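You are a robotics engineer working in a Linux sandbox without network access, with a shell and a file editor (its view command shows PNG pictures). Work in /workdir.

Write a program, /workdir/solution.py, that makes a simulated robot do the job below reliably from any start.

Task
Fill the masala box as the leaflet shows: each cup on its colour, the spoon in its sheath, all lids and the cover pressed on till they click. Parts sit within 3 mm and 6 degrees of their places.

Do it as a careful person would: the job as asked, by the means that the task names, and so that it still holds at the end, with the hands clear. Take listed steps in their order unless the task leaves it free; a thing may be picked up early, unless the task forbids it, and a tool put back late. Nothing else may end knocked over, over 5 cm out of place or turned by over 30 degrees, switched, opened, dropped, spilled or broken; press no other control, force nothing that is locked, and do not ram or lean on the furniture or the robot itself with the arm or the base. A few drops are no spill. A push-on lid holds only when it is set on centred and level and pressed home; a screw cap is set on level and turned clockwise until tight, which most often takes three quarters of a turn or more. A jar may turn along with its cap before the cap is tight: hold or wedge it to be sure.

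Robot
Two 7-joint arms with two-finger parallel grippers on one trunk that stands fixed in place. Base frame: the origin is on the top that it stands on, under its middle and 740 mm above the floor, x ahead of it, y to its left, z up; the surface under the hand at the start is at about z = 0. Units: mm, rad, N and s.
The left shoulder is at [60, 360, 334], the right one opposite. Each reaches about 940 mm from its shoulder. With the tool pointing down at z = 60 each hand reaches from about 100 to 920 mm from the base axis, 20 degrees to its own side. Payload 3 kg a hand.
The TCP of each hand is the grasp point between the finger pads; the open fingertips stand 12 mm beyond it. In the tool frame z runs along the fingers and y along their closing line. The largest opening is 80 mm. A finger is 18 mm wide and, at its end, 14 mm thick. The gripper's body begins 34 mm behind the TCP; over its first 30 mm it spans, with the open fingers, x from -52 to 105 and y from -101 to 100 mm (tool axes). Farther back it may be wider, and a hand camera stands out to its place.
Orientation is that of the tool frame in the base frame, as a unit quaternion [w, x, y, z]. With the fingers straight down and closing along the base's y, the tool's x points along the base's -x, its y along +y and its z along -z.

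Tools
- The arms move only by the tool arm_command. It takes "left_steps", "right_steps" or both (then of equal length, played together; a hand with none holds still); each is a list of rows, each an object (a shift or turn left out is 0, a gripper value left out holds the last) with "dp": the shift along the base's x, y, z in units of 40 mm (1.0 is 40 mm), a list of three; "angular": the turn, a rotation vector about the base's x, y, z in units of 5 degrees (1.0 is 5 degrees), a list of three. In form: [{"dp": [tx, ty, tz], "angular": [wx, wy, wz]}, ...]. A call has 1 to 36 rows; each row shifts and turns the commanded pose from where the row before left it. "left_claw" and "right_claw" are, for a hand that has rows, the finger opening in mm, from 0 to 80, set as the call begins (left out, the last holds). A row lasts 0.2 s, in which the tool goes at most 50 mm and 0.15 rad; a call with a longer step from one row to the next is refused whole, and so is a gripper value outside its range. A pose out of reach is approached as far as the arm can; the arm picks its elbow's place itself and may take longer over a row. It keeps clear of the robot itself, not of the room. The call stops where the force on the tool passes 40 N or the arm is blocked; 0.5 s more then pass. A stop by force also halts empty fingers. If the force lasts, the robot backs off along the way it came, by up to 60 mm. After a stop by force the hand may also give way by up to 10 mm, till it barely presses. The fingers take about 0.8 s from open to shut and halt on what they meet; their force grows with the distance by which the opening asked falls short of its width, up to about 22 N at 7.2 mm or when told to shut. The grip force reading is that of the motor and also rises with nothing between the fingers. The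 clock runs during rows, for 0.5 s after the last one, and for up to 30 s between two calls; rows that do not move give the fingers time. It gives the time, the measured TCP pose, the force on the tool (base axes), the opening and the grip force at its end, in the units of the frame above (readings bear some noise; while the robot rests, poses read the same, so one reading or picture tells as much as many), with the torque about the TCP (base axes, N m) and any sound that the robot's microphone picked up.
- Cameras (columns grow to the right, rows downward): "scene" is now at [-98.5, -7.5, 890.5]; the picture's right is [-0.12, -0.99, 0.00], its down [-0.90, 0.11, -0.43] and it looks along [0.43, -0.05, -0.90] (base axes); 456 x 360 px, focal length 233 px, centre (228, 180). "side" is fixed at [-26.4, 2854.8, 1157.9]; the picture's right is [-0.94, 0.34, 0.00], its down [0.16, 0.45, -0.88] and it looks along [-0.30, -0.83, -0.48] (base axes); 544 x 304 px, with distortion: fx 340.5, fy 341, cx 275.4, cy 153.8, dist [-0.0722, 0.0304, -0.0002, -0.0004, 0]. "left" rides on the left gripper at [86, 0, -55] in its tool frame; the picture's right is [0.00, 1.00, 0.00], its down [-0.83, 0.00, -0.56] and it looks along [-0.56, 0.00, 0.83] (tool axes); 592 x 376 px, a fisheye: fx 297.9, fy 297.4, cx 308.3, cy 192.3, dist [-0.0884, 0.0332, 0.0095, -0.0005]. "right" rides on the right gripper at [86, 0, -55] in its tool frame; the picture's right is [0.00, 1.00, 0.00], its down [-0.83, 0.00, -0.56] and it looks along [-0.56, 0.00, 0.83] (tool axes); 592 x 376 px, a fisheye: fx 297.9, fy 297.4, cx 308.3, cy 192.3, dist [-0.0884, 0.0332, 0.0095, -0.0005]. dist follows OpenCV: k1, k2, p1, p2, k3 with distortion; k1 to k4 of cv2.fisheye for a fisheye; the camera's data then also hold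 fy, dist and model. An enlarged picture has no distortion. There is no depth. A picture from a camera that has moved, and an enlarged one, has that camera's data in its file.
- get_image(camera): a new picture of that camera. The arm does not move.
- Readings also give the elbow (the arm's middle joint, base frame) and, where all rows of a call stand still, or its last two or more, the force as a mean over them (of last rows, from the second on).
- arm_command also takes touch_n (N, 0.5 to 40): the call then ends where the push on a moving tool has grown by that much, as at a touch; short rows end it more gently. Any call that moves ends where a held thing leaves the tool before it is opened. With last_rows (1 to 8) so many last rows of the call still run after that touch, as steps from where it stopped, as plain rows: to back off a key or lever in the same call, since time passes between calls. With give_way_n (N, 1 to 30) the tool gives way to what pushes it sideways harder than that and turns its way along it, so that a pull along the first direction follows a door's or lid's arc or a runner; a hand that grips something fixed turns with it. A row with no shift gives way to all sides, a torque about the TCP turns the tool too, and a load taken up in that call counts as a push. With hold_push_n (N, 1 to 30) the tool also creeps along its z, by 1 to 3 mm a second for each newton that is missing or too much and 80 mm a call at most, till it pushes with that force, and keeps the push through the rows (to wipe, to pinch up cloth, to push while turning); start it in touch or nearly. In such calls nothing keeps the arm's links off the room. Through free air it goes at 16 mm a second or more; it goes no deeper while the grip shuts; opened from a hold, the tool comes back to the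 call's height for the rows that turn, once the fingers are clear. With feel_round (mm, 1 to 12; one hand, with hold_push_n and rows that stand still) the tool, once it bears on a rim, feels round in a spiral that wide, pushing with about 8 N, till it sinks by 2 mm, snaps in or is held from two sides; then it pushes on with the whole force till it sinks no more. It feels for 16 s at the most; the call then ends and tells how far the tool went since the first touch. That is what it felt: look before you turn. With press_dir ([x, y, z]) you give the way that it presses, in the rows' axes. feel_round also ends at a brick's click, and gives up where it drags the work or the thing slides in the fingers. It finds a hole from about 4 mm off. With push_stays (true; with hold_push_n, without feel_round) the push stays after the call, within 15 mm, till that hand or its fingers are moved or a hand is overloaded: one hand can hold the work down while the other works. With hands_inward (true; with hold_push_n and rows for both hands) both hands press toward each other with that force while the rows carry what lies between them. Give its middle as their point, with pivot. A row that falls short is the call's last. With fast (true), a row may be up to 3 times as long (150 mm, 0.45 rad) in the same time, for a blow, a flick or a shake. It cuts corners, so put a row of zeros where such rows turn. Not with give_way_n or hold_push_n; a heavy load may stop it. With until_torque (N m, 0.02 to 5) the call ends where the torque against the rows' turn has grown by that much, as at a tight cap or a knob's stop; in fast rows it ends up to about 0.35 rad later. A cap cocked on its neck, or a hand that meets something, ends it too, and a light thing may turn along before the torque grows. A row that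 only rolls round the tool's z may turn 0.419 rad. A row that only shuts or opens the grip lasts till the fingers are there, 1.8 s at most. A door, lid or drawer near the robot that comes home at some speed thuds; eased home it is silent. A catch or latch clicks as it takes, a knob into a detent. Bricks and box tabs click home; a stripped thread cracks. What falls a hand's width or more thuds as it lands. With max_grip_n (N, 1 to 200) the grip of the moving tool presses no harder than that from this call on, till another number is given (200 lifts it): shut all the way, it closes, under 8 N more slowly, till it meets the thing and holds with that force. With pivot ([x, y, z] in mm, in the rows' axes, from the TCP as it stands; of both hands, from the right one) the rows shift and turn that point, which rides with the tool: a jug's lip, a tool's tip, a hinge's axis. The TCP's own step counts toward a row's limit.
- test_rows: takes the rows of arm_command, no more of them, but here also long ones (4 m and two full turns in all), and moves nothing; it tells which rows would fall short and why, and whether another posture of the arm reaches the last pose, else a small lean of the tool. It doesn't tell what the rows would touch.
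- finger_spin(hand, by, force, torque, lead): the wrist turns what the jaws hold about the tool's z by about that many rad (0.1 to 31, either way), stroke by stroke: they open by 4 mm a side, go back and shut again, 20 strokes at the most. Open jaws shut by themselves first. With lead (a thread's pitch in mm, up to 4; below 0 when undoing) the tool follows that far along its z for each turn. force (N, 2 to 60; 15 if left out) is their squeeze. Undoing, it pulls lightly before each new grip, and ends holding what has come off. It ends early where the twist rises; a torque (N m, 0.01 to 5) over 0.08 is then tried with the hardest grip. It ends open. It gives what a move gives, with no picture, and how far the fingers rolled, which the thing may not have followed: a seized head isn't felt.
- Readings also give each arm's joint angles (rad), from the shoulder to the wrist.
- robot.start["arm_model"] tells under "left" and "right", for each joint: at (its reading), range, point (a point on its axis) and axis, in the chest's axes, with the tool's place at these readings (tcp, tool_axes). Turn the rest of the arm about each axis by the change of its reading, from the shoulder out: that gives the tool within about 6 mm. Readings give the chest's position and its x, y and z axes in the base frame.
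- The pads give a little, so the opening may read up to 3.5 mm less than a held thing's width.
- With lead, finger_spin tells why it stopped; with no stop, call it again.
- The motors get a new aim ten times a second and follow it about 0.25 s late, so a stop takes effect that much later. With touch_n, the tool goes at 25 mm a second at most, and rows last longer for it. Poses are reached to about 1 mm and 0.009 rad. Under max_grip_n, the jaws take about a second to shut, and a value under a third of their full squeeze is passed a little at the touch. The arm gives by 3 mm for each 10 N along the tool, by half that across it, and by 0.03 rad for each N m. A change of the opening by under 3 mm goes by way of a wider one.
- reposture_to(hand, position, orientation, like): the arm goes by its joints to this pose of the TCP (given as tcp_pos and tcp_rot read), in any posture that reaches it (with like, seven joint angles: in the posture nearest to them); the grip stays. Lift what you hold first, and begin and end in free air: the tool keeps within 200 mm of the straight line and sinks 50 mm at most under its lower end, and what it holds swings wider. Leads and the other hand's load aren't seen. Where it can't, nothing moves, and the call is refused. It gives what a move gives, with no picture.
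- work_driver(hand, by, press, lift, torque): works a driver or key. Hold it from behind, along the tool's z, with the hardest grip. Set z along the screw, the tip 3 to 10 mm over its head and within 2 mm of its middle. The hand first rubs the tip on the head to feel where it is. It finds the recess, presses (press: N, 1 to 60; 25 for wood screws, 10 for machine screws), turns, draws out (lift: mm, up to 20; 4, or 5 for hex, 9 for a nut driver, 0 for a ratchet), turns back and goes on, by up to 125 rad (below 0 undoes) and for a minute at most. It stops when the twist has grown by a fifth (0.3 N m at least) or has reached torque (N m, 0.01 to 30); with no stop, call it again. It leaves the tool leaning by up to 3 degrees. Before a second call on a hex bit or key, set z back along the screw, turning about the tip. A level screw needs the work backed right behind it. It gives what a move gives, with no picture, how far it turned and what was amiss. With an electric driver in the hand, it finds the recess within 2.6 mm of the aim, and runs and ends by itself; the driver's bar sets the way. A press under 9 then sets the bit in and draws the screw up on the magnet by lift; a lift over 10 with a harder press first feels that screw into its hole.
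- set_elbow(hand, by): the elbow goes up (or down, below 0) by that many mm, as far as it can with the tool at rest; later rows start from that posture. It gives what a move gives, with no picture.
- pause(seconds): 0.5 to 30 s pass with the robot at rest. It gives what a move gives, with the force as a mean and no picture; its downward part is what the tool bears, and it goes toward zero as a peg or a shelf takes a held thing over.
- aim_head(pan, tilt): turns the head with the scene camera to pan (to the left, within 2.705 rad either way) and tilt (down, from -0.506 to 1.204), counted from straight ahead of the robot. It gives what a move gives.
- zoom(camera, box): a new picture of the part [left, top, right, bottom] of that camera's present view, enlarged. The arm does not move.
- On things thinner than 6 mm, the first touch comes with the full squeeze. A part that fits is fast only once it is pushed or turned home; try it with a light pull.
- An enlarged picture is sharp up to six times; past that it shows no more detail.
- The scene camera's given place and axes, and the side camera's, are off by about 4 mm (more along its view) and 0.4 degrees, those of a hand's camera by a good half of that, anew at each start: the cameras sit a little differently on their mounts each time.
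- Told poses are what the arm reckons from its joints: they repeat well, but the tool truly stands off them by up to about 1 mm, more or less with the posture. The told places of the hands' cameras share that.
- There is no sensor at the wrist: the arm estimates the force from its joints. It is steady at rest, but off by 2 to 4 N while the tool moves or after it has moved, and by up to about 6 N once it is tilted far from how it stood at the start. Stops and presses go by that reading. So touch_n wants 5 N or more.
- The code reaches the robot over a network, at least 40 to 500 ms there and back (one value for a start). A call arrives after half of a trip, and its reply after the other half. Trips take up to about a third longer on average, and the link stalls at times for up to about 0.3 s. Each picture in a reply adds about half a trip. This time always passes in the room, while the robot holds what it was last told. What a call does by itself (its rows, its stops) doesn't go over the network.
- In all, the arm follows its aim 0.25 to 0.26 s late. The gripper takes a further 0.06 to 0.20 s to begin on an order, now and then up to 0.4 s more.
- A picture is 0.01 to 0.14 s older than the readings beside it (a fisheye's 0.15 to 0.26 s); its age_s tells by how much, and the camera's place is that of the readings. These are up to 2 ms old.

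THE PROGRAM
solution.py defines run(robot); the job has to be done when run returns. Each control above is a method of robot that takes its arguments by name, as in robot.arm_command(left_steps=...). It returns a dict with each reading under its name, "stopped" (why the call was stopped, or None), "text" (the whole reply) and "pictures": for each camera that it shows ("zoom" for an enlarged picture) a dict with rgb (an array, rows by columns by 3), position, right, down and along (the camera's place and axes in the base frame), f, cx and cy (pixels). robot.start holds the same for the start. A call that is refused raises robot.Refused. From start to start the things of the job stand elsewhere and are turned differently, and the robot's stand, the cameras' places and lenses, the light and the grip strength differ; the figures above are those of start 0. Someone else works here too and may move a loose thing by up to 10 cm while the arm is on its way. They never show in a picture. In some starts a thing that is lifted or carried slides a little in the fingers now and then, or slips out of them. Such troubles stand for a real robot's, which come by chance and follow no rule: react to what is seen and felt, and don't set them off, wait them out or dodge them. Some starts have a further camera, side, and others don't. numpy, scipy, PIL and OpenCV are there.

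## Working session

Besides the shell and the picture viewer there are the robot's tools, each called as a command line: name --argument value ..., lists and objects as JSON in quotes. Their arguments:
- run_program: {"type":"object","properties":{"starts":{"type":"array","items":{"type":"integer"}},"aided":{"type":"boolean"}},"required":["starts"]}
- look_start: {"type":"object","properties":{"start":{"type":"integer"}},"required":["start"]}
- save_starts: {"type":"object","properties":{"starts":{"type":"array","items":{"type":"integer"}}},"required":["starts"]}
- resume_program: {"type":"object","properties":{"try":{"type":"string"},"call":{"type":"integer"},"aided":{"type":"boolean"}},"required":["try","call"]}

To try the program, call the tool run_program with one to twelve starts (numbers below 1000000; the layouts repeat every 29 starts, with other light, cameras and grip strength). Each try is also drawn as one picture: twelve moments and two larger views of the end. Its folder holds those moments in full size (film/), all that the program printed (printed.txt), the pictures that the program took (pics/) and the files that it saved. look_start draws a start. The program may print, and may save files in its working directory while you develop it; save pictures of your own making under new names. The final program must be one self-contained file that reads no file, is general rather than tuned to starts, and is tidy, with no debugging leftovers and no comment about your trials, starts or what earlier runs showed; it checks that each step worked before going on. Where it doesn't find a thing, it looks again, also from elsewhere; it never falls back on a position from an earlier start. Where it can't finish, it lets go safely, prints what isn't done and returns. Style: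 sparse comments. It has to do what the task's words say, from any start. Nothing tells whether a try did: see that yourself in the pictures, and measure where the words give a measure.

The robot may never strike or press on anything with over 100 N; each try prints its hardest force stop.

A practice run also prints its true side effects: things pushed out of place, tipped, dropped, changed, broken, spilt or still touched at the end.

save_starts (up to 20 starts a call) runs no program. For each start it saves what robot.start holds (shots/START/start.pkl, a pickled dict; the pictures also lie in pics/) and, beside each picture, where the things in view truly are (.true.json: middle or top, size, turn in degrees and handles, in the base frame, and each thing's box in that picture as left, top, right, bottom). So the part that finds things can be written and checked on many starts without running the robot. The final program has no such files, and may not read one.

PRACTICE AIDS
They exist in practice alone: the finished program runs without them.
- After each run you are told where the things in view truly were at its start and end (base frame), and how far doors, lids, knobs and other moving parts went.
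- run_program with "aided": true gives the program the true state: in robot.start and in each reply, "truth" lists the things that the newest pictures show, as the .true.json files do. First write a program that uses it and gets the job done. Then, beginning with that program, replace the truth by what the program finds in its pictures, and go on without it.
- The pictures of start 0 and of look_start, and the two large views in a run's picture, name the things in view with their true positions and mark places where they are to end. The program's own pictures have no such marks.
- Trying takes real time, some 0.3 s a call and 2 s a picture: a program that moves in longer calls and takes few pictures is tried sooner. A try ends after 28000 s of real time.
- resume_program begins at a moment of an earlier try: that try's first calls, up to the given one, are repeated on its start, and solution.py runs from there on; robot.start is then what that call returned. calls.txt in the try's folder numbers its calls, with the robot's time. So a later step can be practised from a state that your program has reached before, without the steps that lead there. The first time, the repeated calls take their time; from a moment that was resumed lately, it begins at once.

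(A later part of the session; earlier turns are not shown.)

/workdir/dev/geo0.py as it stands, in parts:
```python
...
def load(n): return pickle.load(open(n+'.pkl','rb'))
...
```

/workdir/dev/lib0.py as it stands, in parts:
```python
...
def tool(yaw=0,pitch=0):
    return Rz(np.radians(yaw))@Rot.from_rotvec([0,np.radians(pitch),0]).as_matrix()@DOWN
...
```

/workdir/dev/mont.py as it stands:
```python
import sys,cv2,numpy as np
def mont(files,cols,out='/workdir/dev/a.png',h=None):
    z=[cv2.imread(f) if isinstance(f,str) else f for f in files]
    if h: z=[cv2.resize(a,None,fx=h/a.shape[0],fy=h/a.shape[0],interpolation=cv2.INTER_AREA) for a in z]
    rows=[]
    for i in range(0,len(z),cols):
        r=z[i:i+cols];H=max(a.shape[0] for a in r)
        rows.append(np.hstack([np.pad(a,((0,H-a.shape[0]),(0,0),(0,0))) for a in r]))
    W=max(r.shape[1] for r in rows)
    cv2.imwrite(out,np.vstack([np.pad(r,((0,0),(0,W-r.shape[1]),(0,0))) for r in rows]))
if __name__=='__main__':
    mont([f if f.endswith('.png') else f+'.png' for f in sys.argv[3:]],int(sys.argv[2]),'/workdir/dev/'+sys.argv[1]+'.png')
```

```bash
cd /workdir/runs/006_start0; head -32 printed.txt | cut -c1-220;  python3 ../../dev/mont.py a 3 held hover hover2 heldcup overbox inbox heldz sp_grip sp_lift
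```

```text
jgo right [ 450 -450  380] [-0.21 -0.49 -0.02  2.44 -0.01  1.19 -0.22] -> [450.5, -449.5, 379.7] [-0.199, -0.483, -0.024, 2.431, -0.012, 1.197, -0.216] None [] 2.8 2.4
jgo left [223  56 120] [ 1.06 -0.12  0.02  2.9   0.01  0.36  0.55] -> [223.0, 56.7, 119.7] [1.016, -0.119, 0.066, 2.904, 0.019, 0.351, 0.541] None [] 5.8 2.7
  grip [222.9, 55.6, 23.5] F [-0.9, 0.9, 1.0] M [0.0, 0.12, 0.06] w 13.0 22.3 None [] 10.3
  lift [222.2, 56.3, 130.2] F [1.5, 1.3, -0.8] M [-0.12, 0.25, -0.16] w 13.0 21.9 None [] 11.8
  truth cup lid [408.0, 157.0, 69.0] yaw -163.0 tilt 0 [57.0, 81.0]
  down [407.9, 156.7, 72.7] F [-1.8, -0.5, -0.6] M [0.05, -0.12, 0.12] w 13.0 21.2 None [] 21.4
  down [407.9, 156.6, 71.0] F [-1.5, 0.3, 1.1] M [-0.04, -0.09, 0.15] w 13.0 22.0 None [] 22.8
  down [407.7, 156.5, 69.9] F [-0.9, 0.9, 0.7] M [-0.1, -0.05, 0.16] w 13.0 22.0 None [] 24.4
  down [408.0, 156.6, 68.2] F [-0.2, 2.0, 2.3] M [-0.18, 0.1, 0.16] w 13.0 22.1 None [] 25.9
  down [408.0, 156.6, 66.5] F [0.8, 1.0, 3.2] M [-0.01, 0.18, 0.14] w 13.0 21.8 None [] 27.4
  down [407.9, 156.8, 65.4] F [0.9, 1.8, 4.2] M [0.07, 0.14, 0.16] w 13.0 21.7 None ['heard: snap'] 29.0
  down [407.9, 156.7, 65.3] F [-0.2, 1.9, 9.1] M [0.05, 0.22, 0.17] w 13.0 22.6 None [] 30.5
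  down [408.1, 156.6, 65.3] F [-0.7, 2.3, 11.4] M [0.04, 0.24, 0.14] w 13.0 22.0 None [] 31.9
  down [408.3, 156.4, 65.2] F [-0.2, 3.6, 16.1] M [-0.03, 0.24, 0.11] w 13.0 22.4 None [] 33.4
  down [408.5, 156.3, 65.4] F [-1.1, 3.6, 18.5] M [-0.07, 0.19, 0.1] w 13.0 22.3 None [] 34.9
  down [408.8, 156.1, 65.2] F [-1.4, 3.7, 19.0] M [-0.14, 0.18, 0.12] w 13.0 22.7 None [] 36.4
  down [409.2, 155.9, 63.9] F [-3.5, 0.9, 21.5] M [-0.1, 0.13, 0.09] w 13.0 21.3 None [] 37.9
  down [409.3, 155.7, 63.9] F [-2.2, 3.4, 25.5] M [-0.01, 0.11, 0.04] w 13.0 21.9 None [] 39.4
  down [409.6, 155.6, 63.8] F [-4.3, 1.5, 31.0] M [0.03, 0.11, 0.01] w 13.0 22.1 None [] 41.0
  down [409.8, 155.6, 63.7] F [-4.8, 2.4, 34.7] M [-0.01, 0.1, 0.0] w 13.0 21.7 None [] 42.5
['stopped', 'text', 'time', 'left_tcp_pos', 'left_tcp_rot', 'left_wrist_force', 'left_mean force', 'left_moment', 'left_width', 'left_grip_force', 'left_joint angles', 'left_elbow', 'right_tcp_pos', 'right_tcp_rot', 'rig
  truth cup lid [410.0, 155.0, 54.0] yaw -163.0 tilt 0 [42.0, 66.0]
go left [408 157 140] -> [405.6, 158.4, 127.4] None [0.1, -0.1, -0.8] 13.0 []
  lift [405.6, 158.4, 127.4] F [0.1, -0.1, -0.8] M [0.17, 0.13, -0.11] w 13.0 22.4 None [] 44.4
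  truth salt cup [405.0, 159.0, 94.0] yaw 142.0 tilt 0 [75.0, 113.0]
  touch [401.3, -46.2, 56.0] F [1.2, 0.3, 2.1] M [-0.12, 0.28, -0.07] w 13.0 21.7 stopped in row 8 (left hand): the force on the tool changed by as much as was asked; the commanded pose now lies on the row's line, as far
  truth salt cup [401.0, -46.0, 23.0] yaw 142.0 tilt 0 [4.0, 41.0]
  truth salt cup [401.0, -47.0, 23.0] yaw 143.0 tilt 0 [4.0, 41.0]
  truth cup lid [401.0, -47.0, 46.0] yaw -163.0 tilt 0 [34.0, 58.0]
jgo left [252 145 130] [ 1.21  0.04 -0.01  2.7   2.44 -0.38 -1.29] -> [252.0, 144.6, 130.2] [1.136, 0.044, 0.073, 2.705, 2.428, -0.386, -1.271] None [] 62.2 3.3
  spoon [251.4, 144.9, 62.2] F [-0.8, 1.7, 1.5] M [-0.19, 0.11, -0.01] w 15.7 10.4 None [] 67.9
  truth spice spoon [252.0, 144.0, 41.0] yaw -90.0 tilt 1 [12.0, 70.0]
```

View /workdir/dev/a.png

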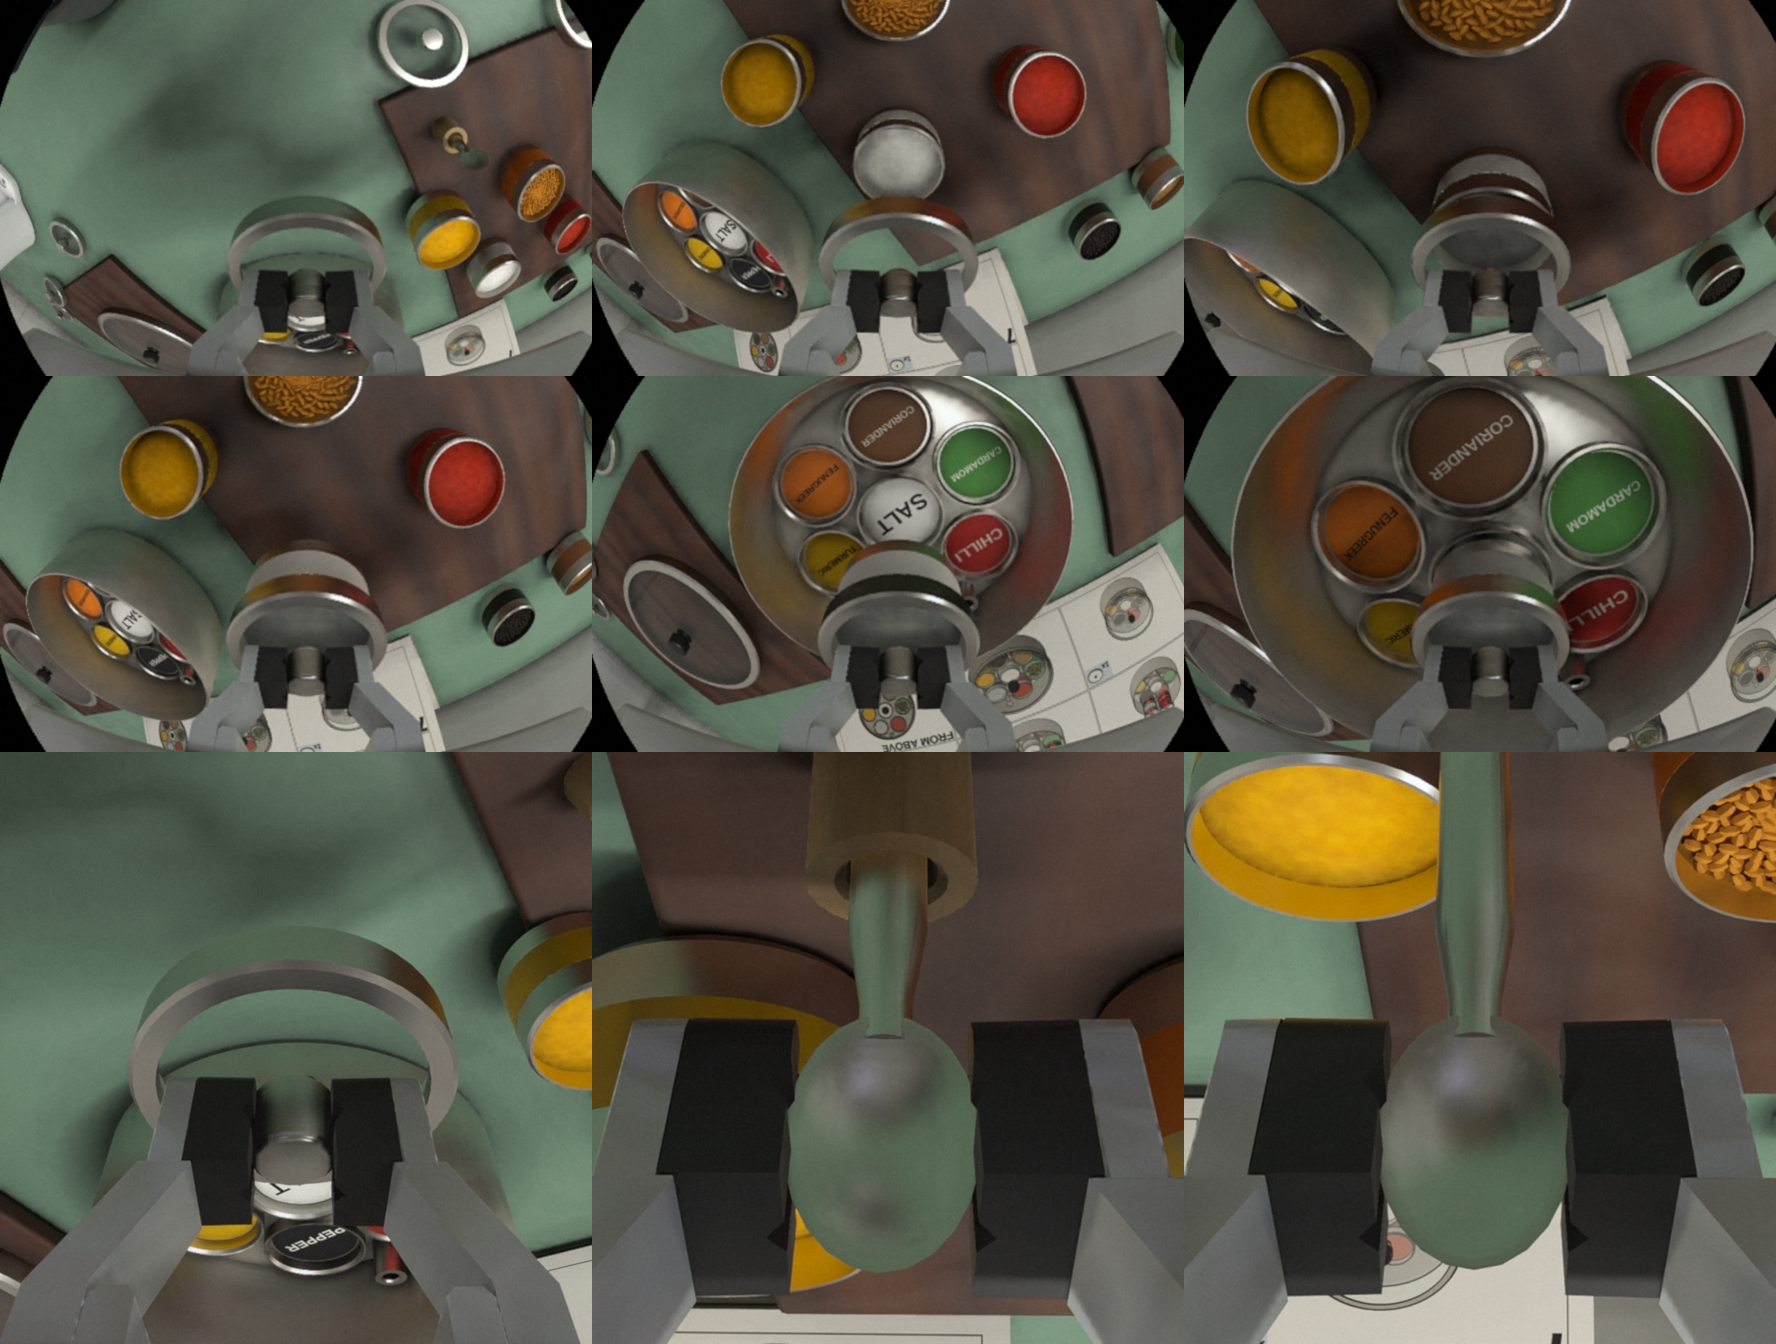

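```bash
mkdir -p /workdir/dev/src; cd /workdir/dev/src; cat > 00_head.py <<'E'
"""Fills the masala box: spoon into its sheath, each cup capped and set on its colour, cover on.

Units are mm, rad and N, in the robot's base frame.
"""
from dataclasses import dataclass, field

import cv2
import numpy as np
from scipy.optimize import linear_sum_assignment
from scipy.sparse.csgraph import dijkstra
from scipy.spatial.transform import Rotation

UP = np.array([0.0, 0.0, 1.0])
DOWN = np.diag([-1.0, 1.0, -1.0])


class Trouble(Exception):
    """A step did not work; it may be tried again after a new look."""


# ---------------------------------------------------------------- geometry

def unit(v):
    return v / np.linalg.norm(v, axis=-1, keepdims=True)


def wrap(angle):
    return (angle + np.pi) % (2 * np.pi) - np.pi


def turn(vector):
    return Rotation.from_rotvec(vector).as_matrix()


def rot(axis, angle):
    """Rotation(s) about the x (0), y (1) or z (2) axis."""
    angle = np.asarray(angle, float)
    m = np.zeros(angle.shape + (3, 3))
    i, j = (axis + 1) % 3, (axis + 2) % 3
    m[..., axis, axis] = 1
    m[..., i, i] = m[..., j, j] = np.cos(angle)
    m[..., j, i] = np.sin(angle)
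    m[..., i, j] = -np.sin(angle)
    return m


def between(a, b):
    return np.arccos(np.clip(np.sum(unit(a) * unit(b), -1), -1, 1))


def tipped(axis):
    """The smallest rotation that takes the vertical to this axis."""
    about = np.cross(UP, axis)
    return turn(about / (np.linalg.norm(about) + 1e-12) * between(UP, axis))


def tool_down(yaw, pitch=0.0):
    """Fingers down; a pitch above 0 raises the camera and turns its view downward."""
    return rot(2, yaw) @ rot(1, pitch) @ DOWN


def apart(a, b):
    return np.linalg.norm((np.asarray(a) - b)[..., :2], axis=-1)


def place(points, origin, axes):
    """Points of a body (k, 3) at one or many poses."""
    return origin[..., None, :] + points @ np.swapaxes(axes, -1, -2)


def ring(radius, height, count):
    a = np.arange(count) * 2 * np.pi / count
    return np.stack([radius * np.cos(a), radius * np.sin(a), np.full(count, float(height))], -1)


E
cat > 30_arm.py <<'E'
# ---------------------------------------------------------------- the arms

UPPER_ARM = np.array([82.5, 0.0, 316.0])
FOREARM = np.array([-82.5, 0.0, 384.0])
WRIST_TO_TCP = np.array([-88.0, 0.0, 207.0])
# Balls (x, y, z, radius) round the links: shoulder, upper arm, elbow, forearm, wrist.
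LINK_BALLS = [np.array(b, float) for b in (
    [(0, 60, 0, 62), (0, -60, 0, 62)],
    [(0, 0, 100, 62), (0, 0, 200, 62)],
    [(0, 55, 0, 60), (0, -55, 0, 60), (-82, 0, 110, 60)],
    [(0, 0, -200, 58), (0, 60, -120, 50), (0, 75, -50, 50), (0, 70, 0, 55)],
    [(0, 0, 0, 52), (-88, 0, 0, 50), (-88, 0, 60, 47)])]
LINK_RADII = np.concatenate(LINK_BALLS)[:, 3]
WRIST_BALLS = 6
HAND_BODY = np.array(
    [(x, y, z) for x in (-27, 27) for y in np.linspace(-101, 101, 11) for z in (-34, -95)]
    + [(x, y, z) for x in (-52, 65, 85, 105) for y in (-20, 0, 20) for z in (-34, -72)], float)


def finger_points(opening):
    half = opening / 2
    return np.array([(s * x, t * (half + y), z) for s in (-1, 0, 1) for t in (-1, 1)
                     for x, y, z in ((9, 0, 12), (9, 14, 12), (10, 14, -3), (11, 22, -12), (13, 31, -22))])


class Arm:
    """Kinematics of one arm, with what is known of its hand."""

    def __init__(self, name, model, chest):
        self.name = name
        self.shoulder = np.add(chest, model["point"][0])
        self.low, self.high = np.array(model["range"]).T
        self.sign = np.ones(7)
        self.sign[::2] = np.sign(model["axis"][0][2])
        self.mount = np.zeros(6)
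        self.load = None
        self.opening = 80.0
        self.aim = None

    def forward(self, q):
        """TCP, tool axes and the middles of the link balls for rows of joint angles."""
        q = np.atleast_2d(q) * self.sign
        r1 = rot(2, q[:, 0])
        r3 = r1 @ rot(1, q[:, 1]) @ rot(2, q[:, 2])
        r4 = r3 @ rot(1, q[:, 3])
        r5 = r4 @ rot(2, q[:, 4])
        r6 = r5 @ rot(1, q[:, 5])
        shoulder = np.tile(self.shoulder, (len(q), 1))
        elbow = shoulder + r3 @ UPPER_ARM
        wrist = elbow + r4 @ FOREARM
        frames = zip(LINK_BALLS, (shoulder, shoulder, elbow, wrist, wrist), (r1, r3, r4, r5, r6))
        balls = np.concatenate([place(b[:, :3], origin, axes) for b, origin, axes in frames], 1)
        return wrist + r6 @ WRIST_TO_TCP, r6 @ rot(2, q[:, 6]), balls

    def inverse(self, tcp, axes, roll):
        """Joint angles (4 branches, n, 7) for n poses, each with its last joint given; NaN if none."""
        r6 = axes @ rot(2, -roll)
        reach = tcp - self.shoulder - r6 @ WRIST_TO_TCP
        a, b = np.linalg.norm(UPPER_ARM), np.linalg.norm(FOREARM)
        v6 = np.einsum("nij,ni->nj", r6, reach)
        found = []
        with np.errstate(invalid="ignore"):
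            q4 = (np.arccos((np.sum(reach ** 2, -1) - a * a - b * b) / (2 * a * b))
                  + between(UPPER_ARM, UP) + between(FOREARM, UP))
            v4 = rot(1, -q4) @ UPPER_ARM + FOREARM
            for s in (1, -1):
                q6 = s * np.arccos(v4[:, 2] / np.hypot(v6[:, 0], v6[:, 2])) - np.arctan2(v6[:, 0], v6[:, 2])
                v5 = np.einsum("nij,nj->ni", rot(1, q6), v6)
                q5 = np.arctan2(0, v4[:, 0]) - np.arctan2(v5[:, 1], v5[:, 0])
                r3 = r6 @ rot(1, -q6) @ rot(2, -q5) @ rot(1, -q4)
                for t in (1, -1):
                    found.append(np.stack([
                        np.arctan2(t * r3[:, 1, 2], t * r3[:, 0, 2]), t * np.arccos(r3[:, 2, 2]),
                        np.arctan2(t * r3[:, 2, 1], -t * r3[:, 2, 0]), q4, q5, q6, roll], -1))
        middle = (self.low + self.high) / 2
        return wrap(np.array(found) * self.sign - middle) + middle

    def plain_roll(self, tcp, axes):
        """The last joint's angle that puts the wrist between the shoulder and the tool."""
        outward = np.einsum("nij,ni->nj", axes, (tcp - self.shoulder) * [1, 1, 0])
        return -np.arctan2(-outward[:, 1], -outward[:, 0])

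    def slack(self, q):
        return np.nan_to_num(np.minimum(q - self.low, self.high - q).min(-1), nan=-1.0)


E
cat > /workdir/dev/t3.py <<'E'
import pickle
for f in ['00_head','30_arm']: exec(open(f'/workdir/dev/src/{f}.py').read())
np.set_printoptions(precision=2,suppress=True,linewidth=160)
d=pickle.load(open('/workdir/shots/0/start.pkl','rb'))
for h in ['left','right']:
    a=Arm(h,d['arm_model'][h],d['chest position'])
    p,R,b=a.forward(d[h+'_joint angles']); print(p,d[h+'_tcp_pos'])
    print(a.inverse(p,R,a.plain_roll(p,R))[:,0],d[h+'_joint angles'])
E
python3 /workdir/dev/t3.py
```

```text
[[505.27 426.12 292.17]] [505.6, 426.1, 291.9]
[[-0.14  2.53 -3.14  2.45 -3.14  3.06 -0.14]
 [ 3.   -2.53  0.    2.45 -3.14  3.06 -0.14]
 [ 3.    0.24  3.13  2.45 -0.    0.93 -0.14]
 [-0.14 -0.24 -0.01  2.45 -0.    0.93 -0.14]] [-0.162, -0.243, 0.014, 2.449, 0.007, 0.935, -0.148]
[[566.44 -19.7  351.23]] [566.7, -19.9, 351.8]
[[ 0.59  2.16  3.14  1.79 -3.14  2.78  0.59]
 [-2.55 -2.16 -0.    1.79 -3.14  2.78  0.59]
 [ 0.6   0.17 -0.    1.79 -0.    1.17  0.59]
 [-2.55 -0.17  3.14  1.79 -0.    1.17  0.59]] [0.517, 0.175, 0.08, 1.794, -0.016, 1.173, 0.602]
```

```bash
cd /workdir/dev/src; cat > 20_world.py <<'E'
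# ---------------------------------------------------------------- the things

# Radius and height of the cylinder round each kind of thing.
SIZE = {"cup": (26.5, 37), "lid": (29.5, 24), "capped": (29.5, 54), "box": (100.5, 66),
        "cover": (105, 36), "spoon": (10, 58), "holder": (10, 20)}
BOARD_TOP = 12.0
LEAFLET_HEIGHT = 265.0
LEAFLET_NORMAL = unit(np.array([-265.0, 0.0, 193.0]))


@dataclass(eq=False)
class Thing:
    """A round thing, told by the middle of its foot and its axis."""
    kind: str
    pos: np.ndarray
    axis: np.ndarray = field(default_factory=UP.copy)
    yaw: float = 0.0
    spice: str = None
    placed: bool = False

    def at(self, height):
        return self.pos + height * self.axis

    @property
    def tilt(self):
        return between(self.axis, UP)

    def gap(self, points):
        radius, height = SIZE[self.kind]
        d = points - self.pos
        h = d @ self.axis
        side = np.sqrt(np.maximum(np.sum(d * d, -1) - h * h, 0)) - radius
        if self.kind == "box":
            side = np.abs(side + 1) - 1
        gap = np.hypot(np.maximum(side, 0), np.maximum(h - height, 0))
        return gap + np.minimum(np.maximum(side, h - height), 0)


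@dataclass
class Room:
    """What the arms have to keep clear of."""
    things: list = field(default_factory=list)
    back_wall: float = 740.0
    right_wall: float = -680.0
    leaflet: tuple = (480.0, -500.0, 250.0)

    def gap(self, points, skip=()):
        x, y, z = np.moveaxis(points, -1, 0)
        front, right, left = self.leaflet
        leaflet = np.max([(points - [front, 0, 0]) @ LEAFLET_NORMAL, right - y, y - left, z - LEAFLET_HEIGHT], 0)
        gap = np.min([leaflet, self.back_wall - x, y - self.right_wall], 0)
        low = z < 200
        for thing in self.things:
            if thing not in skip:
                gap[low] = np.minimum(gap[low], thing.gap(points[low]))
        return gap

    def all(self, kind):
        return [t for t in self.things if t.kind == kind]


E
cat > 40_rig.py <<'E'
# ---------------------------------------------------------------- moving

@dataclass
class Approach:
    """A straight move of the tool, from a place in free air to where it works."""
    axes: np.ndarray
    start: np.ndarray
    end: np.ndarray
    cost: float = 0.0


class Rig:
    """Moves the arms without touching the room."""

    def __init__(self, robot, room):
        self.robot, self.room, self.state = robot, room, robot.start
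        self.arms = [Arm(name, robot.start["arm_model"][name], robot.start["chest position"])
                     for name in ("left", "right")]
        self.random = np.random.default_rng(0)
        for arm in self.arms:
            arm.aim = self.pose(arm)

    def read(self, arm, what):
        return np.array(self.state[f"{arm.name}_{what}"])

    def pose(self, arm):
        return self.read(arm, "tcp_pos"), Rotation.from_quat(np.roll(self.read(arm, "tcp_rot"), -1)).as_matrix()

    def joints(self, arm):
        return self.read(arm, "joint angles")

    def other(self, arm):
        return self.arms[arm is self.arms[0]]

    def gaps(self, arm, q, opening=None, skip=(), with_load=True):
        """For rows of joint angles: the distances to the room and to the robot itself."""
        tcp, axes, balls = arm.forward(q)
        body = HAND_BODY if arm.load is None or not with_load else np.vstack([HAND_BODY, arm.load.outline])
        hand = place(np.vstack([body, finger_points(arm.opening if opening is None else opening)]), tcp, axes)
        points = np.concatenate([balls[:, 4:], hand], 1)
        radii = np.concatenate([LINK_RADII[4:], np.zeros(hand.shape[1])])
        room = np.minimum((self.room.gap(points, skip) - radii).min(1), hand[:, :len(body), 2].min(1) - BOARD_TOP)
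        far = len(LINK_RADII) - 4 - WRIST_BALLS
        own = np.minimum(self.column_gap(points[:, far:], arm.shoulder, 68) - radii[far:],
                         self.ball_gap(points[:, far:], balls[:, :3], LINK_RADII[:3]) - radii[far:]).min(1)
        other = self.other(arm)
        other_tcp, other_axes, other_balls = other.forward(self.joints(other))
        other_hand = place(np.array([(0, -70, -55), (0, 70, -55), (0, 0, -25), (80, 0, -55)]), other_tcp, other_axes)
        rest = np.min([
            self.ball_gap(points, np.concatenate([other_balls, other_hand], 1), np.r_[LINK_RADII, [55] * 4]) - 20,
            self.column_gap(points, other.shoulder, 75), self.column_gap(points, np.array([-10, 0, 950]), 65)], 0)
        return room, np.minimum(own, (rest - radii).min(1))

    @staticmethod
    def column_gap(points, top, radius):
        return np.hypot(apart(points, top), np.maximum(points[..., 2] - top[2], 0)) - radius

    @staticmethod
    def ball_gap(points, middles, radii):
        return np.min([np.linalg.norm(points - middles[:, None, k], axis=-1) - r for k, r in enumerate(radii)], 0)

    def postures(self, arm, approaches, opening=None, skip=(), nearness=0.4):
        """The feasible approaches as (cost, approach, joint angles at its start), best first."""
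        spread = np.radians(np.arange(-180, 180, 10))
        which = np.repeat(np.arange(len(approaches)), len(spread))
        axes, start, end, cost = (np.array([getattr(a, k) for a in approaches], float)[which]
                                  for k in ("axes", "start", "end", "cost"))
        roll = arm.plain_roll(end, axes) + np.tile(spread, len(approaches))
        q0, q1 = arm.inverse(start, axes, roll), arm.inverse(end, axes, roll)
        slack = np.minimum(arm.slack(q0), arm.slack(q1))
        branch, i = np.nonzero((slack > 0.07) & (np.abs(q0 - q1)[..., 3:].max(-1) < 0.8))
        q0, q1, slack = q0[branch, i], q1[branch, i], slack[branch, i]
        cost = (cost[i] + 5 * np.maximum(0.3 - slack, 0) + 0.6 * np.abs(q1[:, 2]) + 0.4 * np.abs(q1[:, 4])
                + 0.5 * np.abs(q0 - q1).max(1) + nearness * np.abs(q0 - self.joints(arm)).max(1))
        found = {}
        for batch in np.array_split(np.argsort(cost), max(1, len(cost) // 150)):
            if not len(batch) or (len(found) > 3 and cost[batch[0]] > min(f[0] for f in found.values())):
                break
            room, own = np.minimum(self.gaps(arm, q0[batch], opening, skip),
                                   self.gaps(arm, q1[batch], opening, skip, with_load=False))
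            total = cost[batch] + 0.15 * np.maximum(20 - room, 0) + 0.08 * np.maximum(30 - own, 0)
            for k in np.nonzero((room > 2) & (own > 0))[0]:
                n = which[i[batch[k]]]
                if total[k] < found.get(n, [np.inf])[0]:
                    found[n] = (total[k], approaches[n], q0[batch[k]])
        return sorted(found.values(), key=lambda f: f[0])

    def route(self, arm, goal):
        """Joint angles to pass through on a clear way to the goal, by a lazily checked road map."""
        start = self.joints(arm)
        tcp, axes, _ = arm.forward([start, goal])
        room, own = self.gaps(arm, [start, goal])
        least_room, least_own = min(15, room.min() - 1), min(20, own.min() - 2)
        lowest = min(tcp[:, 2].min() - 15, 130)
        leeway = max(arm.load.leeway if arm.load else 1.2, between(axes[:, :, 2], -UP).max() + 0.05)

        def fine(q):
            p, r, _ = arm.forward(q)
            a, b = self.gaps(arm, q)
            return (a > least_room) & (b > least_own) & (p[:, 2] > lowest) & (between(r[:, :, 2], -UP) < leeway)

        def clear(a, b):
            return fine(np.linspace(a, b, int(np.abs(a - b).max() / 0.04) + 3)[1:-1]).all()

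        if clear(start, goal):
            return [goal]
        n = 6000
        share = self.random.uniform(-0.1, 1.1, (n, 1))
        via = tcp[0] + share * (tcp[1] - tcp[0]) + self.random.normal(size=(n, 3)) * [70, 70, 50] + [15, 0, 25]
        level = tool_down(self.random.uniform(-np.pi, np.pi, n))
        nodes = arm.inverse(via, level, self.random.uniform(-np.pi, np.pi, n)).reshape(-1, 7)
        nodes = nodes[arm.slack(nodes) > 0.1]
        detour = np.linalg.norm(nodes - start, axis=1) + np.linalg.norm(nodes - goal, axis=1)
        nodes = nodes[np.argsort(detour * self.random.uniform(1, 1.5, len(nodes)))[:700]]
        nodes = np.vstack([start, goal, nodes[fine(nodes)][:350]])
        length = np.linalg.norm(nodes[:, None] - nodes, axis=-1)
        cost, passed = length + 0.25 * length ** 2 + 0.5, set()
        for _ in range(400):
            _, before = dijkstra(cost, indices=0, return_predecessors=True)
            if before[1] < 0:
                break
            way = [1]
            while way[0]:
                way.insert(0, before[way[0]])
            for a, b in zip(way, way[1:]):
                if (a, b) not in passed and not clear(nodes[a], nodes[b]):
                    cost[a, b] = cost[b, a] = 0
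                    break
                passed.add((a, b))
            else:
                k, short = 0, []
                while way[k] != 1:
                    k = next(j for j in range(len(way) - 1, k, -1) if j == k + 1 or clear(nodes[way[k]], nodes[way[j]]))
                    short.append(nodes[way[k]])
                return short
        raise Trouble(f"no clear way for the {arm.name} arm")

    def travel(self, arm, goal):
        if np.abs(goal - self.joints(arm)).max() < 0.02:
            return
        for q in self.route(arm, goal):
            tcp, axes, _ = arm.forward(q)
            orientation = np.roll(Rotation.from_matrix(axes[0]).as_quat(), 1)
            try:
                self.state = self.robot.reposture_to(hand=arm.name, position=tcp[0].tolist(),
                                                     orientation=orientation.tolist(), like=q.tolist())
            except self.robot.Refused as why:
                raise Trouble(f"the {arm.name} arm refused a posture: {why}")
            arm.aim = (tcp[0], axes[0])
            if self.state["stopped"]:
                arm.aim = self.pose(arm)
                raise Trouble(self.state["stopped"])

    @staticmethod
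    def rows(start, tcp, axes, step):
        shift = tcp - start[0]
        spin = Rotation.from_matrix(axes @ start[1].T).as_rotvec()
        n = int(np.clip(np.ceil(max(np.linalg.norm(shift) / step, np.linalg.norm(spin) / 0.1)), 1, 34))
        return [{"dp": (shift / n / 40).tolist(), "angular": (np.degrees(spin) / n / 5).tolist()}] * n

    def command(self, arm, rows, **options):
        self.state = self.robot.arm_command(**{f"{arm.name}_steps": rows}, **options)

    def reaches(self, arm, tcp, axes):
        """Whether the straight move there would be followed."""
        reply = self.robot.test_rows(**{f"{arm.name}_steps": self.rows(arm.aim, tcp, axes, 25)})
        return reply

    def slide(self, arm, tcp, axes=None, step=25, **options):
        """A straight move; tells whether something stopped it."""
        axes = arm.aim[1] if axes is None else axes
        self.command(arm, self.rows(arm.aim, tcp, axes, step), **options)
        stopped = self.state["stopped"] or "hand out of reach" in self.state["text"]
        arm.aim = self.pose(arm) if stopped else (tcp, axes)
        return bool(stopped)

    def grip(self, arm, opening, force=200):
        self.command(arm, [{}], **{f"{arm.name}_claw": float(opening)}, max_grip_n=force)
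        arm.opening = max(float(self.read(arm, "width")), 0.0)
        return arm.opening


E
cat > /workdir/dev/core.py <<'E'
import glob as _g, pickle, time, os, sys
for _f in sorted(_g.glob('/workdir/dev/src/*.py')): exec(compile(open(_f).read(),_f,'exec'))
np.set_printoptions(precision=2,suppress=True,linewidth=160)
def truth_things(T):
    out=[]
    for t in T:
        k={'masala box':'box','cup lid':'lid','spice spoon':'spoon','window cover':'cover'}.get(t['name'],'cup' if t['name'].endswith(' cup') else None)
        if k: out.append(Thing(k,np.array(t['centre'])-[0,0,SIZE[k][1]/2],yaw=np.radians(t['yaw']),spice=t['name'].split()[0] if k=='cup' else None))
    return out
def all_truth(s):
    import json
    seen={}
    for f in _g.glob(f'/workdir/shots/{s%29}/pics/*.true.json'):
        for t in json.load(open(f))['things']: seen[(t['name'],tuple(t['centre']))]=t
    return list(seen.values())
OFFS={s:0 for s in (0,7,11,20,23)}; OFFS.update({s:-200 for s in (2,6,10,14,15,18,22,24,25)}); OFFS[27]=-150
def truth_room(s):
    o=OFFS.get(s%29,-100); dx=-50 if s%29==27 else 0
    return Room(truth_things(all_truth(s)),800+dx,-720+o,(545+dx,-255+o,165+o))
class Fake:
    Refused=RuntimeError
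    def __init__(s,n): s.start=pickle.load(open(f'/workdir/shots/{n}/start.pkl','rb'))
E
cat > /workdir/dev/t4.py <<'E'
exec(open('/workdir/dev/core.py').read())
for s in range(29):
    room=truth_room(s); rig=Rig(Fake(s),room); rig.state=dict(rig.state)
    rig.state['left_joint angles']=[-.6,-.5,0,2.4,0,1.2,0]; rig.state['right_joint angles']=[-.25,-.6,0,2.4,0,1.3,0]
    for t in room.all('lid')+room.all('cup'):
        z=23 if t.kind=='lid' else 53
        ap=[Approach(tool_down(y),t.at(z+90),t.at(z)) for y in np.radians(np.arange(0,360,15))]
        t0=time.time()
        r=[rig.postures(a,ap,32,[t],0) for a in rig.arms]
        c=[x[0][0] if x else 99 for x in r]
        if min(c)>2.5:
            k=np.argmin(c)
            print(s,t.kind,t.pos,np.array(c),r[k][0][2] if r[k] else '',np.ravel(rig.gaps(rig.arms[k],r[k][0][2],32,[t])) if r[k] else '',round(time.time()-t0,2))
E
python3 /workdir/dev/t4.py
```

```text
0 lid [303. 391.  12.] [ 2.76 99.  ] [-1.42  0.19  1.43  2.69  2.71 -0.46 -2.22] [117.6   74.23] 0.13
0 lid [208. 300.  10.] [99 99]   0.12
0 lid [ 207. -427.    9.] [99.    5.58] [-2.54  0.26  2.33  2.96  2.65 -0.4  -3.4 ] [101.39   2.66] 0.06
0 lid [ 166. -251.    0.] [99 99]   0.13
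1 cup [173.  248.    0.5] [ 4.74 99.  ] [-1.61  0.31  2.57  2.95  2.78 -0.48 -0.  ] [122.97  15.42] 0.15
2 lid [ 264. -499.   12.] [99.    2.77] [-1.88  0.19  1.42  2.68  2.71 -0.46 -3.22] [103.53  78.1 ] 0.07
2 lid [ 205. -291.    0.] [99 99]   0.14
3 lid [153. 233.   0.] [99 99]   0.13
3 lid [221. 345.   0.] [ 5.84 99.  ] [-1.95  0.22  2.27  2.96  2.65 -0.36 -3.4 ] [71.24  0.7 ] 0.15
3 lid [ 152. -261.    0.] [99 99]   0.16
3 lid [ 160. -550.    0.] [99.    2.55] [-2.55  0.21  1.65  2.8   2.59 -0.41  0.92] [116.89  43.92] 0.1
4 lid [260. 352.   0.] [ 2.65 99.  ] [-1.58  0.2   1.82  2.85  2.61 -0.39 -2.93] [68.24 28.87] 0.15
4 lid [ 156. -259.    0.] [99 99]   0.14
5 lid [ 183. -245.    0.] [99.    5.27] [ 2.73  0.21 -2.19  2.94 -2.64 -0.36  1.89] [84.38  4.66] 0.15
5 cup [289.  346.    0.5] [99.    2.94] [ 0.7   1.03  0.85  1.29 -0.78  1.16 -1.27] [114.11   3.52] 0.06
6 lid [ 238. -580.   12.] [99.   2.8] [ 0.08  0.24 -1.1   2.57 -2.69 -0.51 -1.15] [105.58 124.06] 0.03
7 lid [205. 423.   6.] [99 99]   0.05
7 lid [239. 305.  12.] [3.7 2.6] [ 0.49  1.09  1.1   1.57 -1.04  1.16 -0.26] [75.81 10.91] 0.13
7 lid [ 296. -503.    8.] [99.   2.7] [-1.51  0.23  1.09  2.59  2.69 -0.48 -3.16] [ 90.12 111.9 ] 0.03
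8 lid [242. 330.   0.] [ 4.03 99.  ] [ 1.96  0.2  -2.    2.9  -2.62 -0.38 -0.53] [95.11 15.55] 0.14
8 cup [171.  225.    0.5] [ 3.87 99.  ] [-1.41  0.27  2.46  2.91  2.76 -0.48  0.1 ] [109.69  24.68] 0.11
9 lid [173. 288.   0.] [99 99]   0.1
10 lid [ 188. -328.    0.] [99 99]   0.09
10 lid [ 155. -637.    0.] [99.    2.59] [-2.02  0.27  0.9   2.54  2.68 -0.48  1.9 ] [117.41 120.89] 0.03
11 lid [191. 433.   0.] [99 99]   0.01
11 lid [187. 147.   6.] [4.15 2.65] [ 0.28  0.56  1.02  2.27 -0.77  0.71 -2.86] [44.69 39.83] 0.12
11 lid [ 162. -247.    0.] [99 99]   0.1
11 cup [294.  448.    0.5] [99 99]   0.02
11 cup [170.  234.    0.5] [ 4.29 99.  ] [-1.49  0.29  2.52  2.93  2.77 -0.48  1.12] [104.67  20.22] 0.11
12 lid [174. 245.   0.] [ 5.74 99.  ] [-1.25  0.22  2.26  2.96  2.65 -0.36  1.49] [97.63  0.8 ] 0.12
12 cup [259.  341.    0.5] [3.32 4.28] [ 2.17  0.23 -2.23  2.83 -2.74 -0.49 -0.17] [131.99  39.22] 0.09
13 lid [229. 295.   0.] [4.31 3.04] [ 0.5   1.04  1.04  1.63 -1.    1.09 -1.56] [105.18   4.61] 0.13
14 lid [ 155. -454.    0.] [99 99]   0.02
14 lid [ 191. -354.    0.] [99 99]   0.09
15 lid [ 164. -488.    0.] [99.    5.53] [ 1.13  0.22 -2.23  2.95 -2.64 -0.36 -0.54] [117.05   2.52] 0.02
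15 lid [ 341. -450.   12.] [99 99]   0.02
16 lid [207. 243.   7.] [ 3.7 99. ] [ 2.52  0.23 -2.05  2.89 -2.62 -0.41 -1.07] [88.02 19.41] 0.16
17 lid [ 230. -419.   12.] [2.88 4.08] [ 1.1   1.22  0.61  0.77 -0.6   1.28 -2.66] [79.98 11.14] 0.1
17 cup [176.  205.    0.5] [3.35 2.51] [ 0.94  0.39  0.43  2.12 -0.26  0.68 -1.34] [124.63   2.86] 0.11
17 cup [265.  334.    0.5] [3.31 2.93] [ 0.49  1.35  1.36  1.36 -1.31  1.42 -0.03] [102.25  10.51] 0.1
18 lid [ 195. -294.    0.] [99 99]   0.08
18 lid [ 363. -414.   12.] [99.    2.74] [ 1.93  0.58 -1.83  2.93  1.04  0.66 -2.44] [75.94 39.72] 0.04
20 lid [203. 326.   8.] [99 99]   0.09
20 lid [ 174. -249.    0.] [99 99]   0.11
20 lid [ 300. -522.    0.] [99.    2.58] [-1.39  0.26  0.92  2.55  2.68 -0.48 -3.21] [ 67.02 128.  ] 0.03
20 cup [238.  434.    0.5] [ 3.35 99.  ] [ 1.75  0.24 -2.3   2.85 -2.75 -0.49 -3.01] [123.24  35.17] 0.03
21 lid [ 182. -419.    0.] [99 99]   0.05
21 lid [ 207. -308.    7.] [ 2.72 99.  ] [ 1.06  0.7   0.35  1.65 -0.3   0.84 -0.57] [96.97  0.47] 0.08
21 cup [170.  230.    0.5] [ 4.11 99.  ] [-1.46  0.28  2.49  2.92  2.77 -0.48  0.08] [100.2   22.08] 0.11
21 cup [225.  337.    0.5] [ 4.32 99.  ] [-2.21  0.29  2.52  2.93  2.77 -0.48  0.14] [110.59  19.92] 0.11
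22 lid [ 211. -453.   11.] [99.    4.26] [-2.7   0.2   2.31  2.9   2.76 -0.4   1.28] [96.18 19.05] 0.06
22 lid [ 308. -390.    9.] [3.07 4.92] [ 0.99  1.15  0.53  0.89 -0.52  1.21  0.38] [52.64 39.68] 0.08
22 cup [ 165.  -269.     0.5] [99 99]   0.09
23 lid [265. 361.  12.] [ 2.88 99.  ] [ 1.72  0.24 -1.92  2.83 -2.6  -0.45 -2.54] [83.66 32.56] 0.11
23 lid [ 185. -233.    6.] [99.    4.37] [-1.28  0.18  2.23  2.9   2.76 -0.38  1.05] [104.24  17.31] 0.15
23 cup [239.  440.    0.5] [ 3.33 99.  ] [ 1.69  0.24 -2.27  2.84 -2.75 -0.49 -3.04] [99.21 36.93] 0.03
23 cup [169.  257.    0.5] [99 99]   0.11
25 lid [ 179. -292.    0.] [99 99]   0.09
26 lid [267. 354.   0.] [ 2.55 99.  ] [ 1.58  0.2  -1.74  2.83 -2.6  -0.4  -2.24] [96.55 35.58] 0.15
26 lid [ 207. -343.    9.] [ 2.5 99. ] [ 1.08  0.81  0.36  1.47 -0.33  0.93 -1.86] [110.31   3.51] 0.11
26 cup [161.  227.    0.5] [ 4.3 99. ] [-1.43  0.29  2.52  2.93  2.77 -0.48  0.14] [100.78  20.07] 0.13
27 lid [180. 232.  11.] [ 4.34 99.  ] [-1.35  0.2   2.33  2.9   2.76 -0.4   0.3 ] [77.6  18.24] 0.15
27 lid [ 147. -254.    0.] [99 99]   0.12
27 cup [113.   42.    0.5] [3.48 2.75] [-0.26  0.65  1.57  2.63 -1.    0.8  -1.27] [107.63  11.34] 0.16
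27 cup [120.  152.    0.5] [99.    3.08] [ 0.13  0.85  1.34  2.26 -1.06  0.98 -3.35] [104.34   6.36] 0.11
28 lid [161. 225.   0.] [ 5.26 99.  ] [-1.05  0.21  2.19  2.94  2.64 -0.36  1.1 ] [100.16   4.74] 0.13
28 lid [221. 333.   0.] [ 5.65 99.  ] [-1.86  0.22  2.25  2.96  2.65 -0.36 -1.49] [77.27  1.56] 0.1
28 lid [ 205. -310.   10.] [99 99]   0.09
```

```bash
cat > /workdir/dev/t4.py <<'E'
exec(open('/workdir/dev/core.py').read())
for s in range(29):
    room=truth_room(s); rig=Rig(Fake(s),room); rig.state=dict(rig.state)
    rig.state['left_joint angles']=[-.6,-.5,0,2.4,0,1.2,0]; rig.state['right_joint angles']=[-.25,-.6,0,2.4,0,1.3,0]
    for t in room.all('lid')+room.all('cup'):
        z=23 if t.kind=='lid' else 24
        ap=[Approach(tool_down(y,np.radians(p)),t.at(z+55),t.at(z),abs(p)*.03) for y in np.radians(np.arange(0,360,15)) for p in (0,-10,10,-20,20,30,40)]
        t0=time.time()
        r=[rig.postures(a,ap,32 if t.kind=='lid' else 70,[t],0) for a in rig.arms]
        c=[x[0][0] if x else 99 for x in r]
        if min(c)>2.7:
            k=np.argmin(c)
            print(s,t.kind,t.pos,np.array(c),(r[k][0][2],r[k][0][1].axes[:,2],np.ravel(rig.gaps(rig.arms[k],r[k][0][2],32,[t]))) if r[k] else '',round(time.time()-t0,2))
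E
python3 /workdir/dev/t4.py | sed 's/array//g; s/  */ /g'
```

```text
2 lid [ 205. -291. 0.] [2.76 4.41] (([ 0.89, 0.74, 0.47, 1.83, -0.35, 0.54, -0.58]), ([-0.09, -0.15, -0.98]), ([28.16, 30.34])) 0.85
3 lid [221. 345. 0.] [3.64 4.84] (([ 0.56, 0.2 , -0.78, 2.86, -2.58, -0.36, -0.25]), ([-0.15, -0.09, -0.98]), ([48.51, 43.44])) 0.72
3 lid [ 152. -261. 0.] [3.05 3.62] (([1.2 , 0.65, 0.17, 1.83, 0.34, 0.78, 1.08]), ([-0.34, 0. , -0.94]), ([66.23, 3.29])) 0.83
9 lid [173. 288. 0.] [3.57 3.89] (([ 1.44, 0.21, -1.07, 2.92, -2.64, -0.33, -0.65]), ([-0.15, 0.09, -0.98]), ([81.25, 20.72])) 0.8
10 lid [ 188. -328. 0.] [2.8 4.36] (([ 1.11, 0.86, 0.31, 1.48, -0.1 , 0.92, -2.01]), ([-0.17, 0.04, -0.98]), ([32.16, 7.78])) 0.63
11 lid [191. 433. 0.] [2.96 6.83] (([ 0.11, 0.2 , -0.84, 2.87, -2.67, -0.35, -0.42]), ([-0.12, -0.12, -0.98]), ([60.32, 32.98])) 0.29
11 cup [170. 234. 0.5] [3.6 2.94] (([ 0.77, 0.63, 0.57, 2.08, 0.05, 0.45, -1.42]), ([-0.3 , 0.17, -0.94]), ([ 8.85, 42.65])) 0.85
14 lid [ 155. -454. 0.] [99. 3.62] (([ 0.12, 0.22, -1.1 , 2.92, -2.63, -0.34, -0.69]), ([-0.12, 0.12, -0.98]), ([62.78, 20.41])) 0.3
14 lid [ 191. -354. 0.] [2.9 4.51] (([ 1.14, 0.94, 0.3 , 1.32, -0.11, 0.99, -2.01]), ([-0.17, 0.04, -0.98]), ([32.01, 7.18])) 0.61
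21 lid [ 182. -419. 0.] [3.22 3.4 ] (([ 0.98, 1.31, 0.84, 0.91, -0.69, 1.16, -1.29]), ([-0.17, -0.04, -0.98]), ([64.41, 7.27])) 0.56
21 cup [170. 230. 0.5] [3.78 2.94] (([1.18, 0.55, 0.18, 2.03, 0.15, 0.57, 1.47]), ([-0.17, 0.04, -0.98]), ([54.53, 12.89])) 1.12
23 cup [169. 257. 0.5] [4. 3.26] (([ 0.87, 0.64, 0.49, 2.05, 0.07, 0.35, -1.16]), ([-0.24, 0.24, -0.94]), ([18.44, 33.85])) 0.87
26 cup [161. 227. 0.5] [3.85 2.84] (([ 1. , 0.55, 0.37, 2.11, -0.09, 0.42, -0.96]), ([-0.12, 0.12, -0.98]), ([38.1 , 19.49])) 1.21
27 lid [ 147. -254. 0.] [3.72 5.08] (([ 1. , 0.6 , 0.41, 2.13, 0.09, 0.21, -0.87]), ([-0.17, -0.3 , -0.94]), ([11.62, 22.87])) 1.06
28 lid [221. 333. 0.] [3.11 3.04] (([ 0.44, 1.39, 1.25, 1.51, -1.27, 1.11, -0.5 ]), ([-0.12, 0.12, -0.98]), ([47.09, 27.53])) 0.75
```

```bash
cd /workdir; cat >> dev/core.py <<'E'
def which_start(robot):
    p=np.array(robot.start['left_tcp_pos'])
    box=[t for t in robot.start['truth'] if t['name']=='salt cup'][0]['centre']
    return min(range(29),key=lambda s:np.linalg.norm(np.array([t for t in all_truth(s) if t['name']=='salt cup'][0]['centre'])-box))
def extra(s): return [l for l in s['text'].split('\n') if not l.startswith(('left_','right_','chest','head','time','left j','right j'))]
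def park(rig,arm):
    p=np.array([380,560,380.]) if arm.name=='left' else np.array([390,-470,400.])
    rig.travel(arm,rig.postures(arm,[Approach(tool_down(0),p,p)],nearness=0)[0][2])
def keep(name,r,cam,rig=None):
    p=r['pictures'][cam]
    cv2.imwrite(name+'.png',p['rgb'][...,::-1])
    pickle.dump(dict(pic=p,truth=r.get('truth'),state=rig and {k:v for k,v in rig.state.items() if k!='pictures'}),open(name+'.pkl','wb'))
    return p
E
cat > solution.py <<'E'
exec(open('/workdir/dev/core.py').read())
def run(robot):
    s=which_start(robot); room=truth_room(s); rig=Rig(robot,room); T0=time.time()
    for a in rig.arms: park(rig,a)
    W,H=456,360
    keep('scene',robot.get_image(camera='scene'),'scene',rig)
    for t in room.all('lid')+room.all('cup'):
        if min(apart(t.pos,a.shoulder) for a in rig.arms)>160: continue
        z=26
        ap=[Approach(tool_down(y,np.radians(p)),t.at(z+55),t.at(z),abs(p)*.03) for y in np.radians(np.arange(0,360,15)) for p in (0,-10,10,-20,20,30,40)]
        op=32 if t.kind=='lid' else 70
        for a in rig.arms:
            r=rig.postures(a,ap,op,[t],0)
            if not r: continue
            c,A,q=r[0]
            print(s,t.kind,t.pos,a.name,round(c,2),q,A.axes[:,2],np.ravel(rig.gaps(a,q,op,[t])))
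            try:
                rig.grip(a,op)
                t0=time.time();way=rig.route(a,q);print('  route',len(way),round(time.time()-t0,2))
                rig.travel(a,q)
                print('  at',rig.joints(a),rig.pose(a)[0]-A.start,extra(rig.state))
                print('  test',{k:v for k,v in rig.reaches(a,A.end,A.axes).items() if k!='truth'})
                print('  down',rig.slide(a,A.end),rig.joints(a),rig.pose(a)[0]-A.end,extra(rig.state))
                print('  up',rig.slide(a,A.start),rig.joints(a),rig.pose(a)[0]-A.start,extra(rig.state))
            except Trouble as e: print('  TROUBLE',e)
            try: park(rig,a)
            except Trouble as e: print('  TROUBLE park',e); return
    print(time.time()-T0,rig.state['time'])
E
```

```text
(no output)
```

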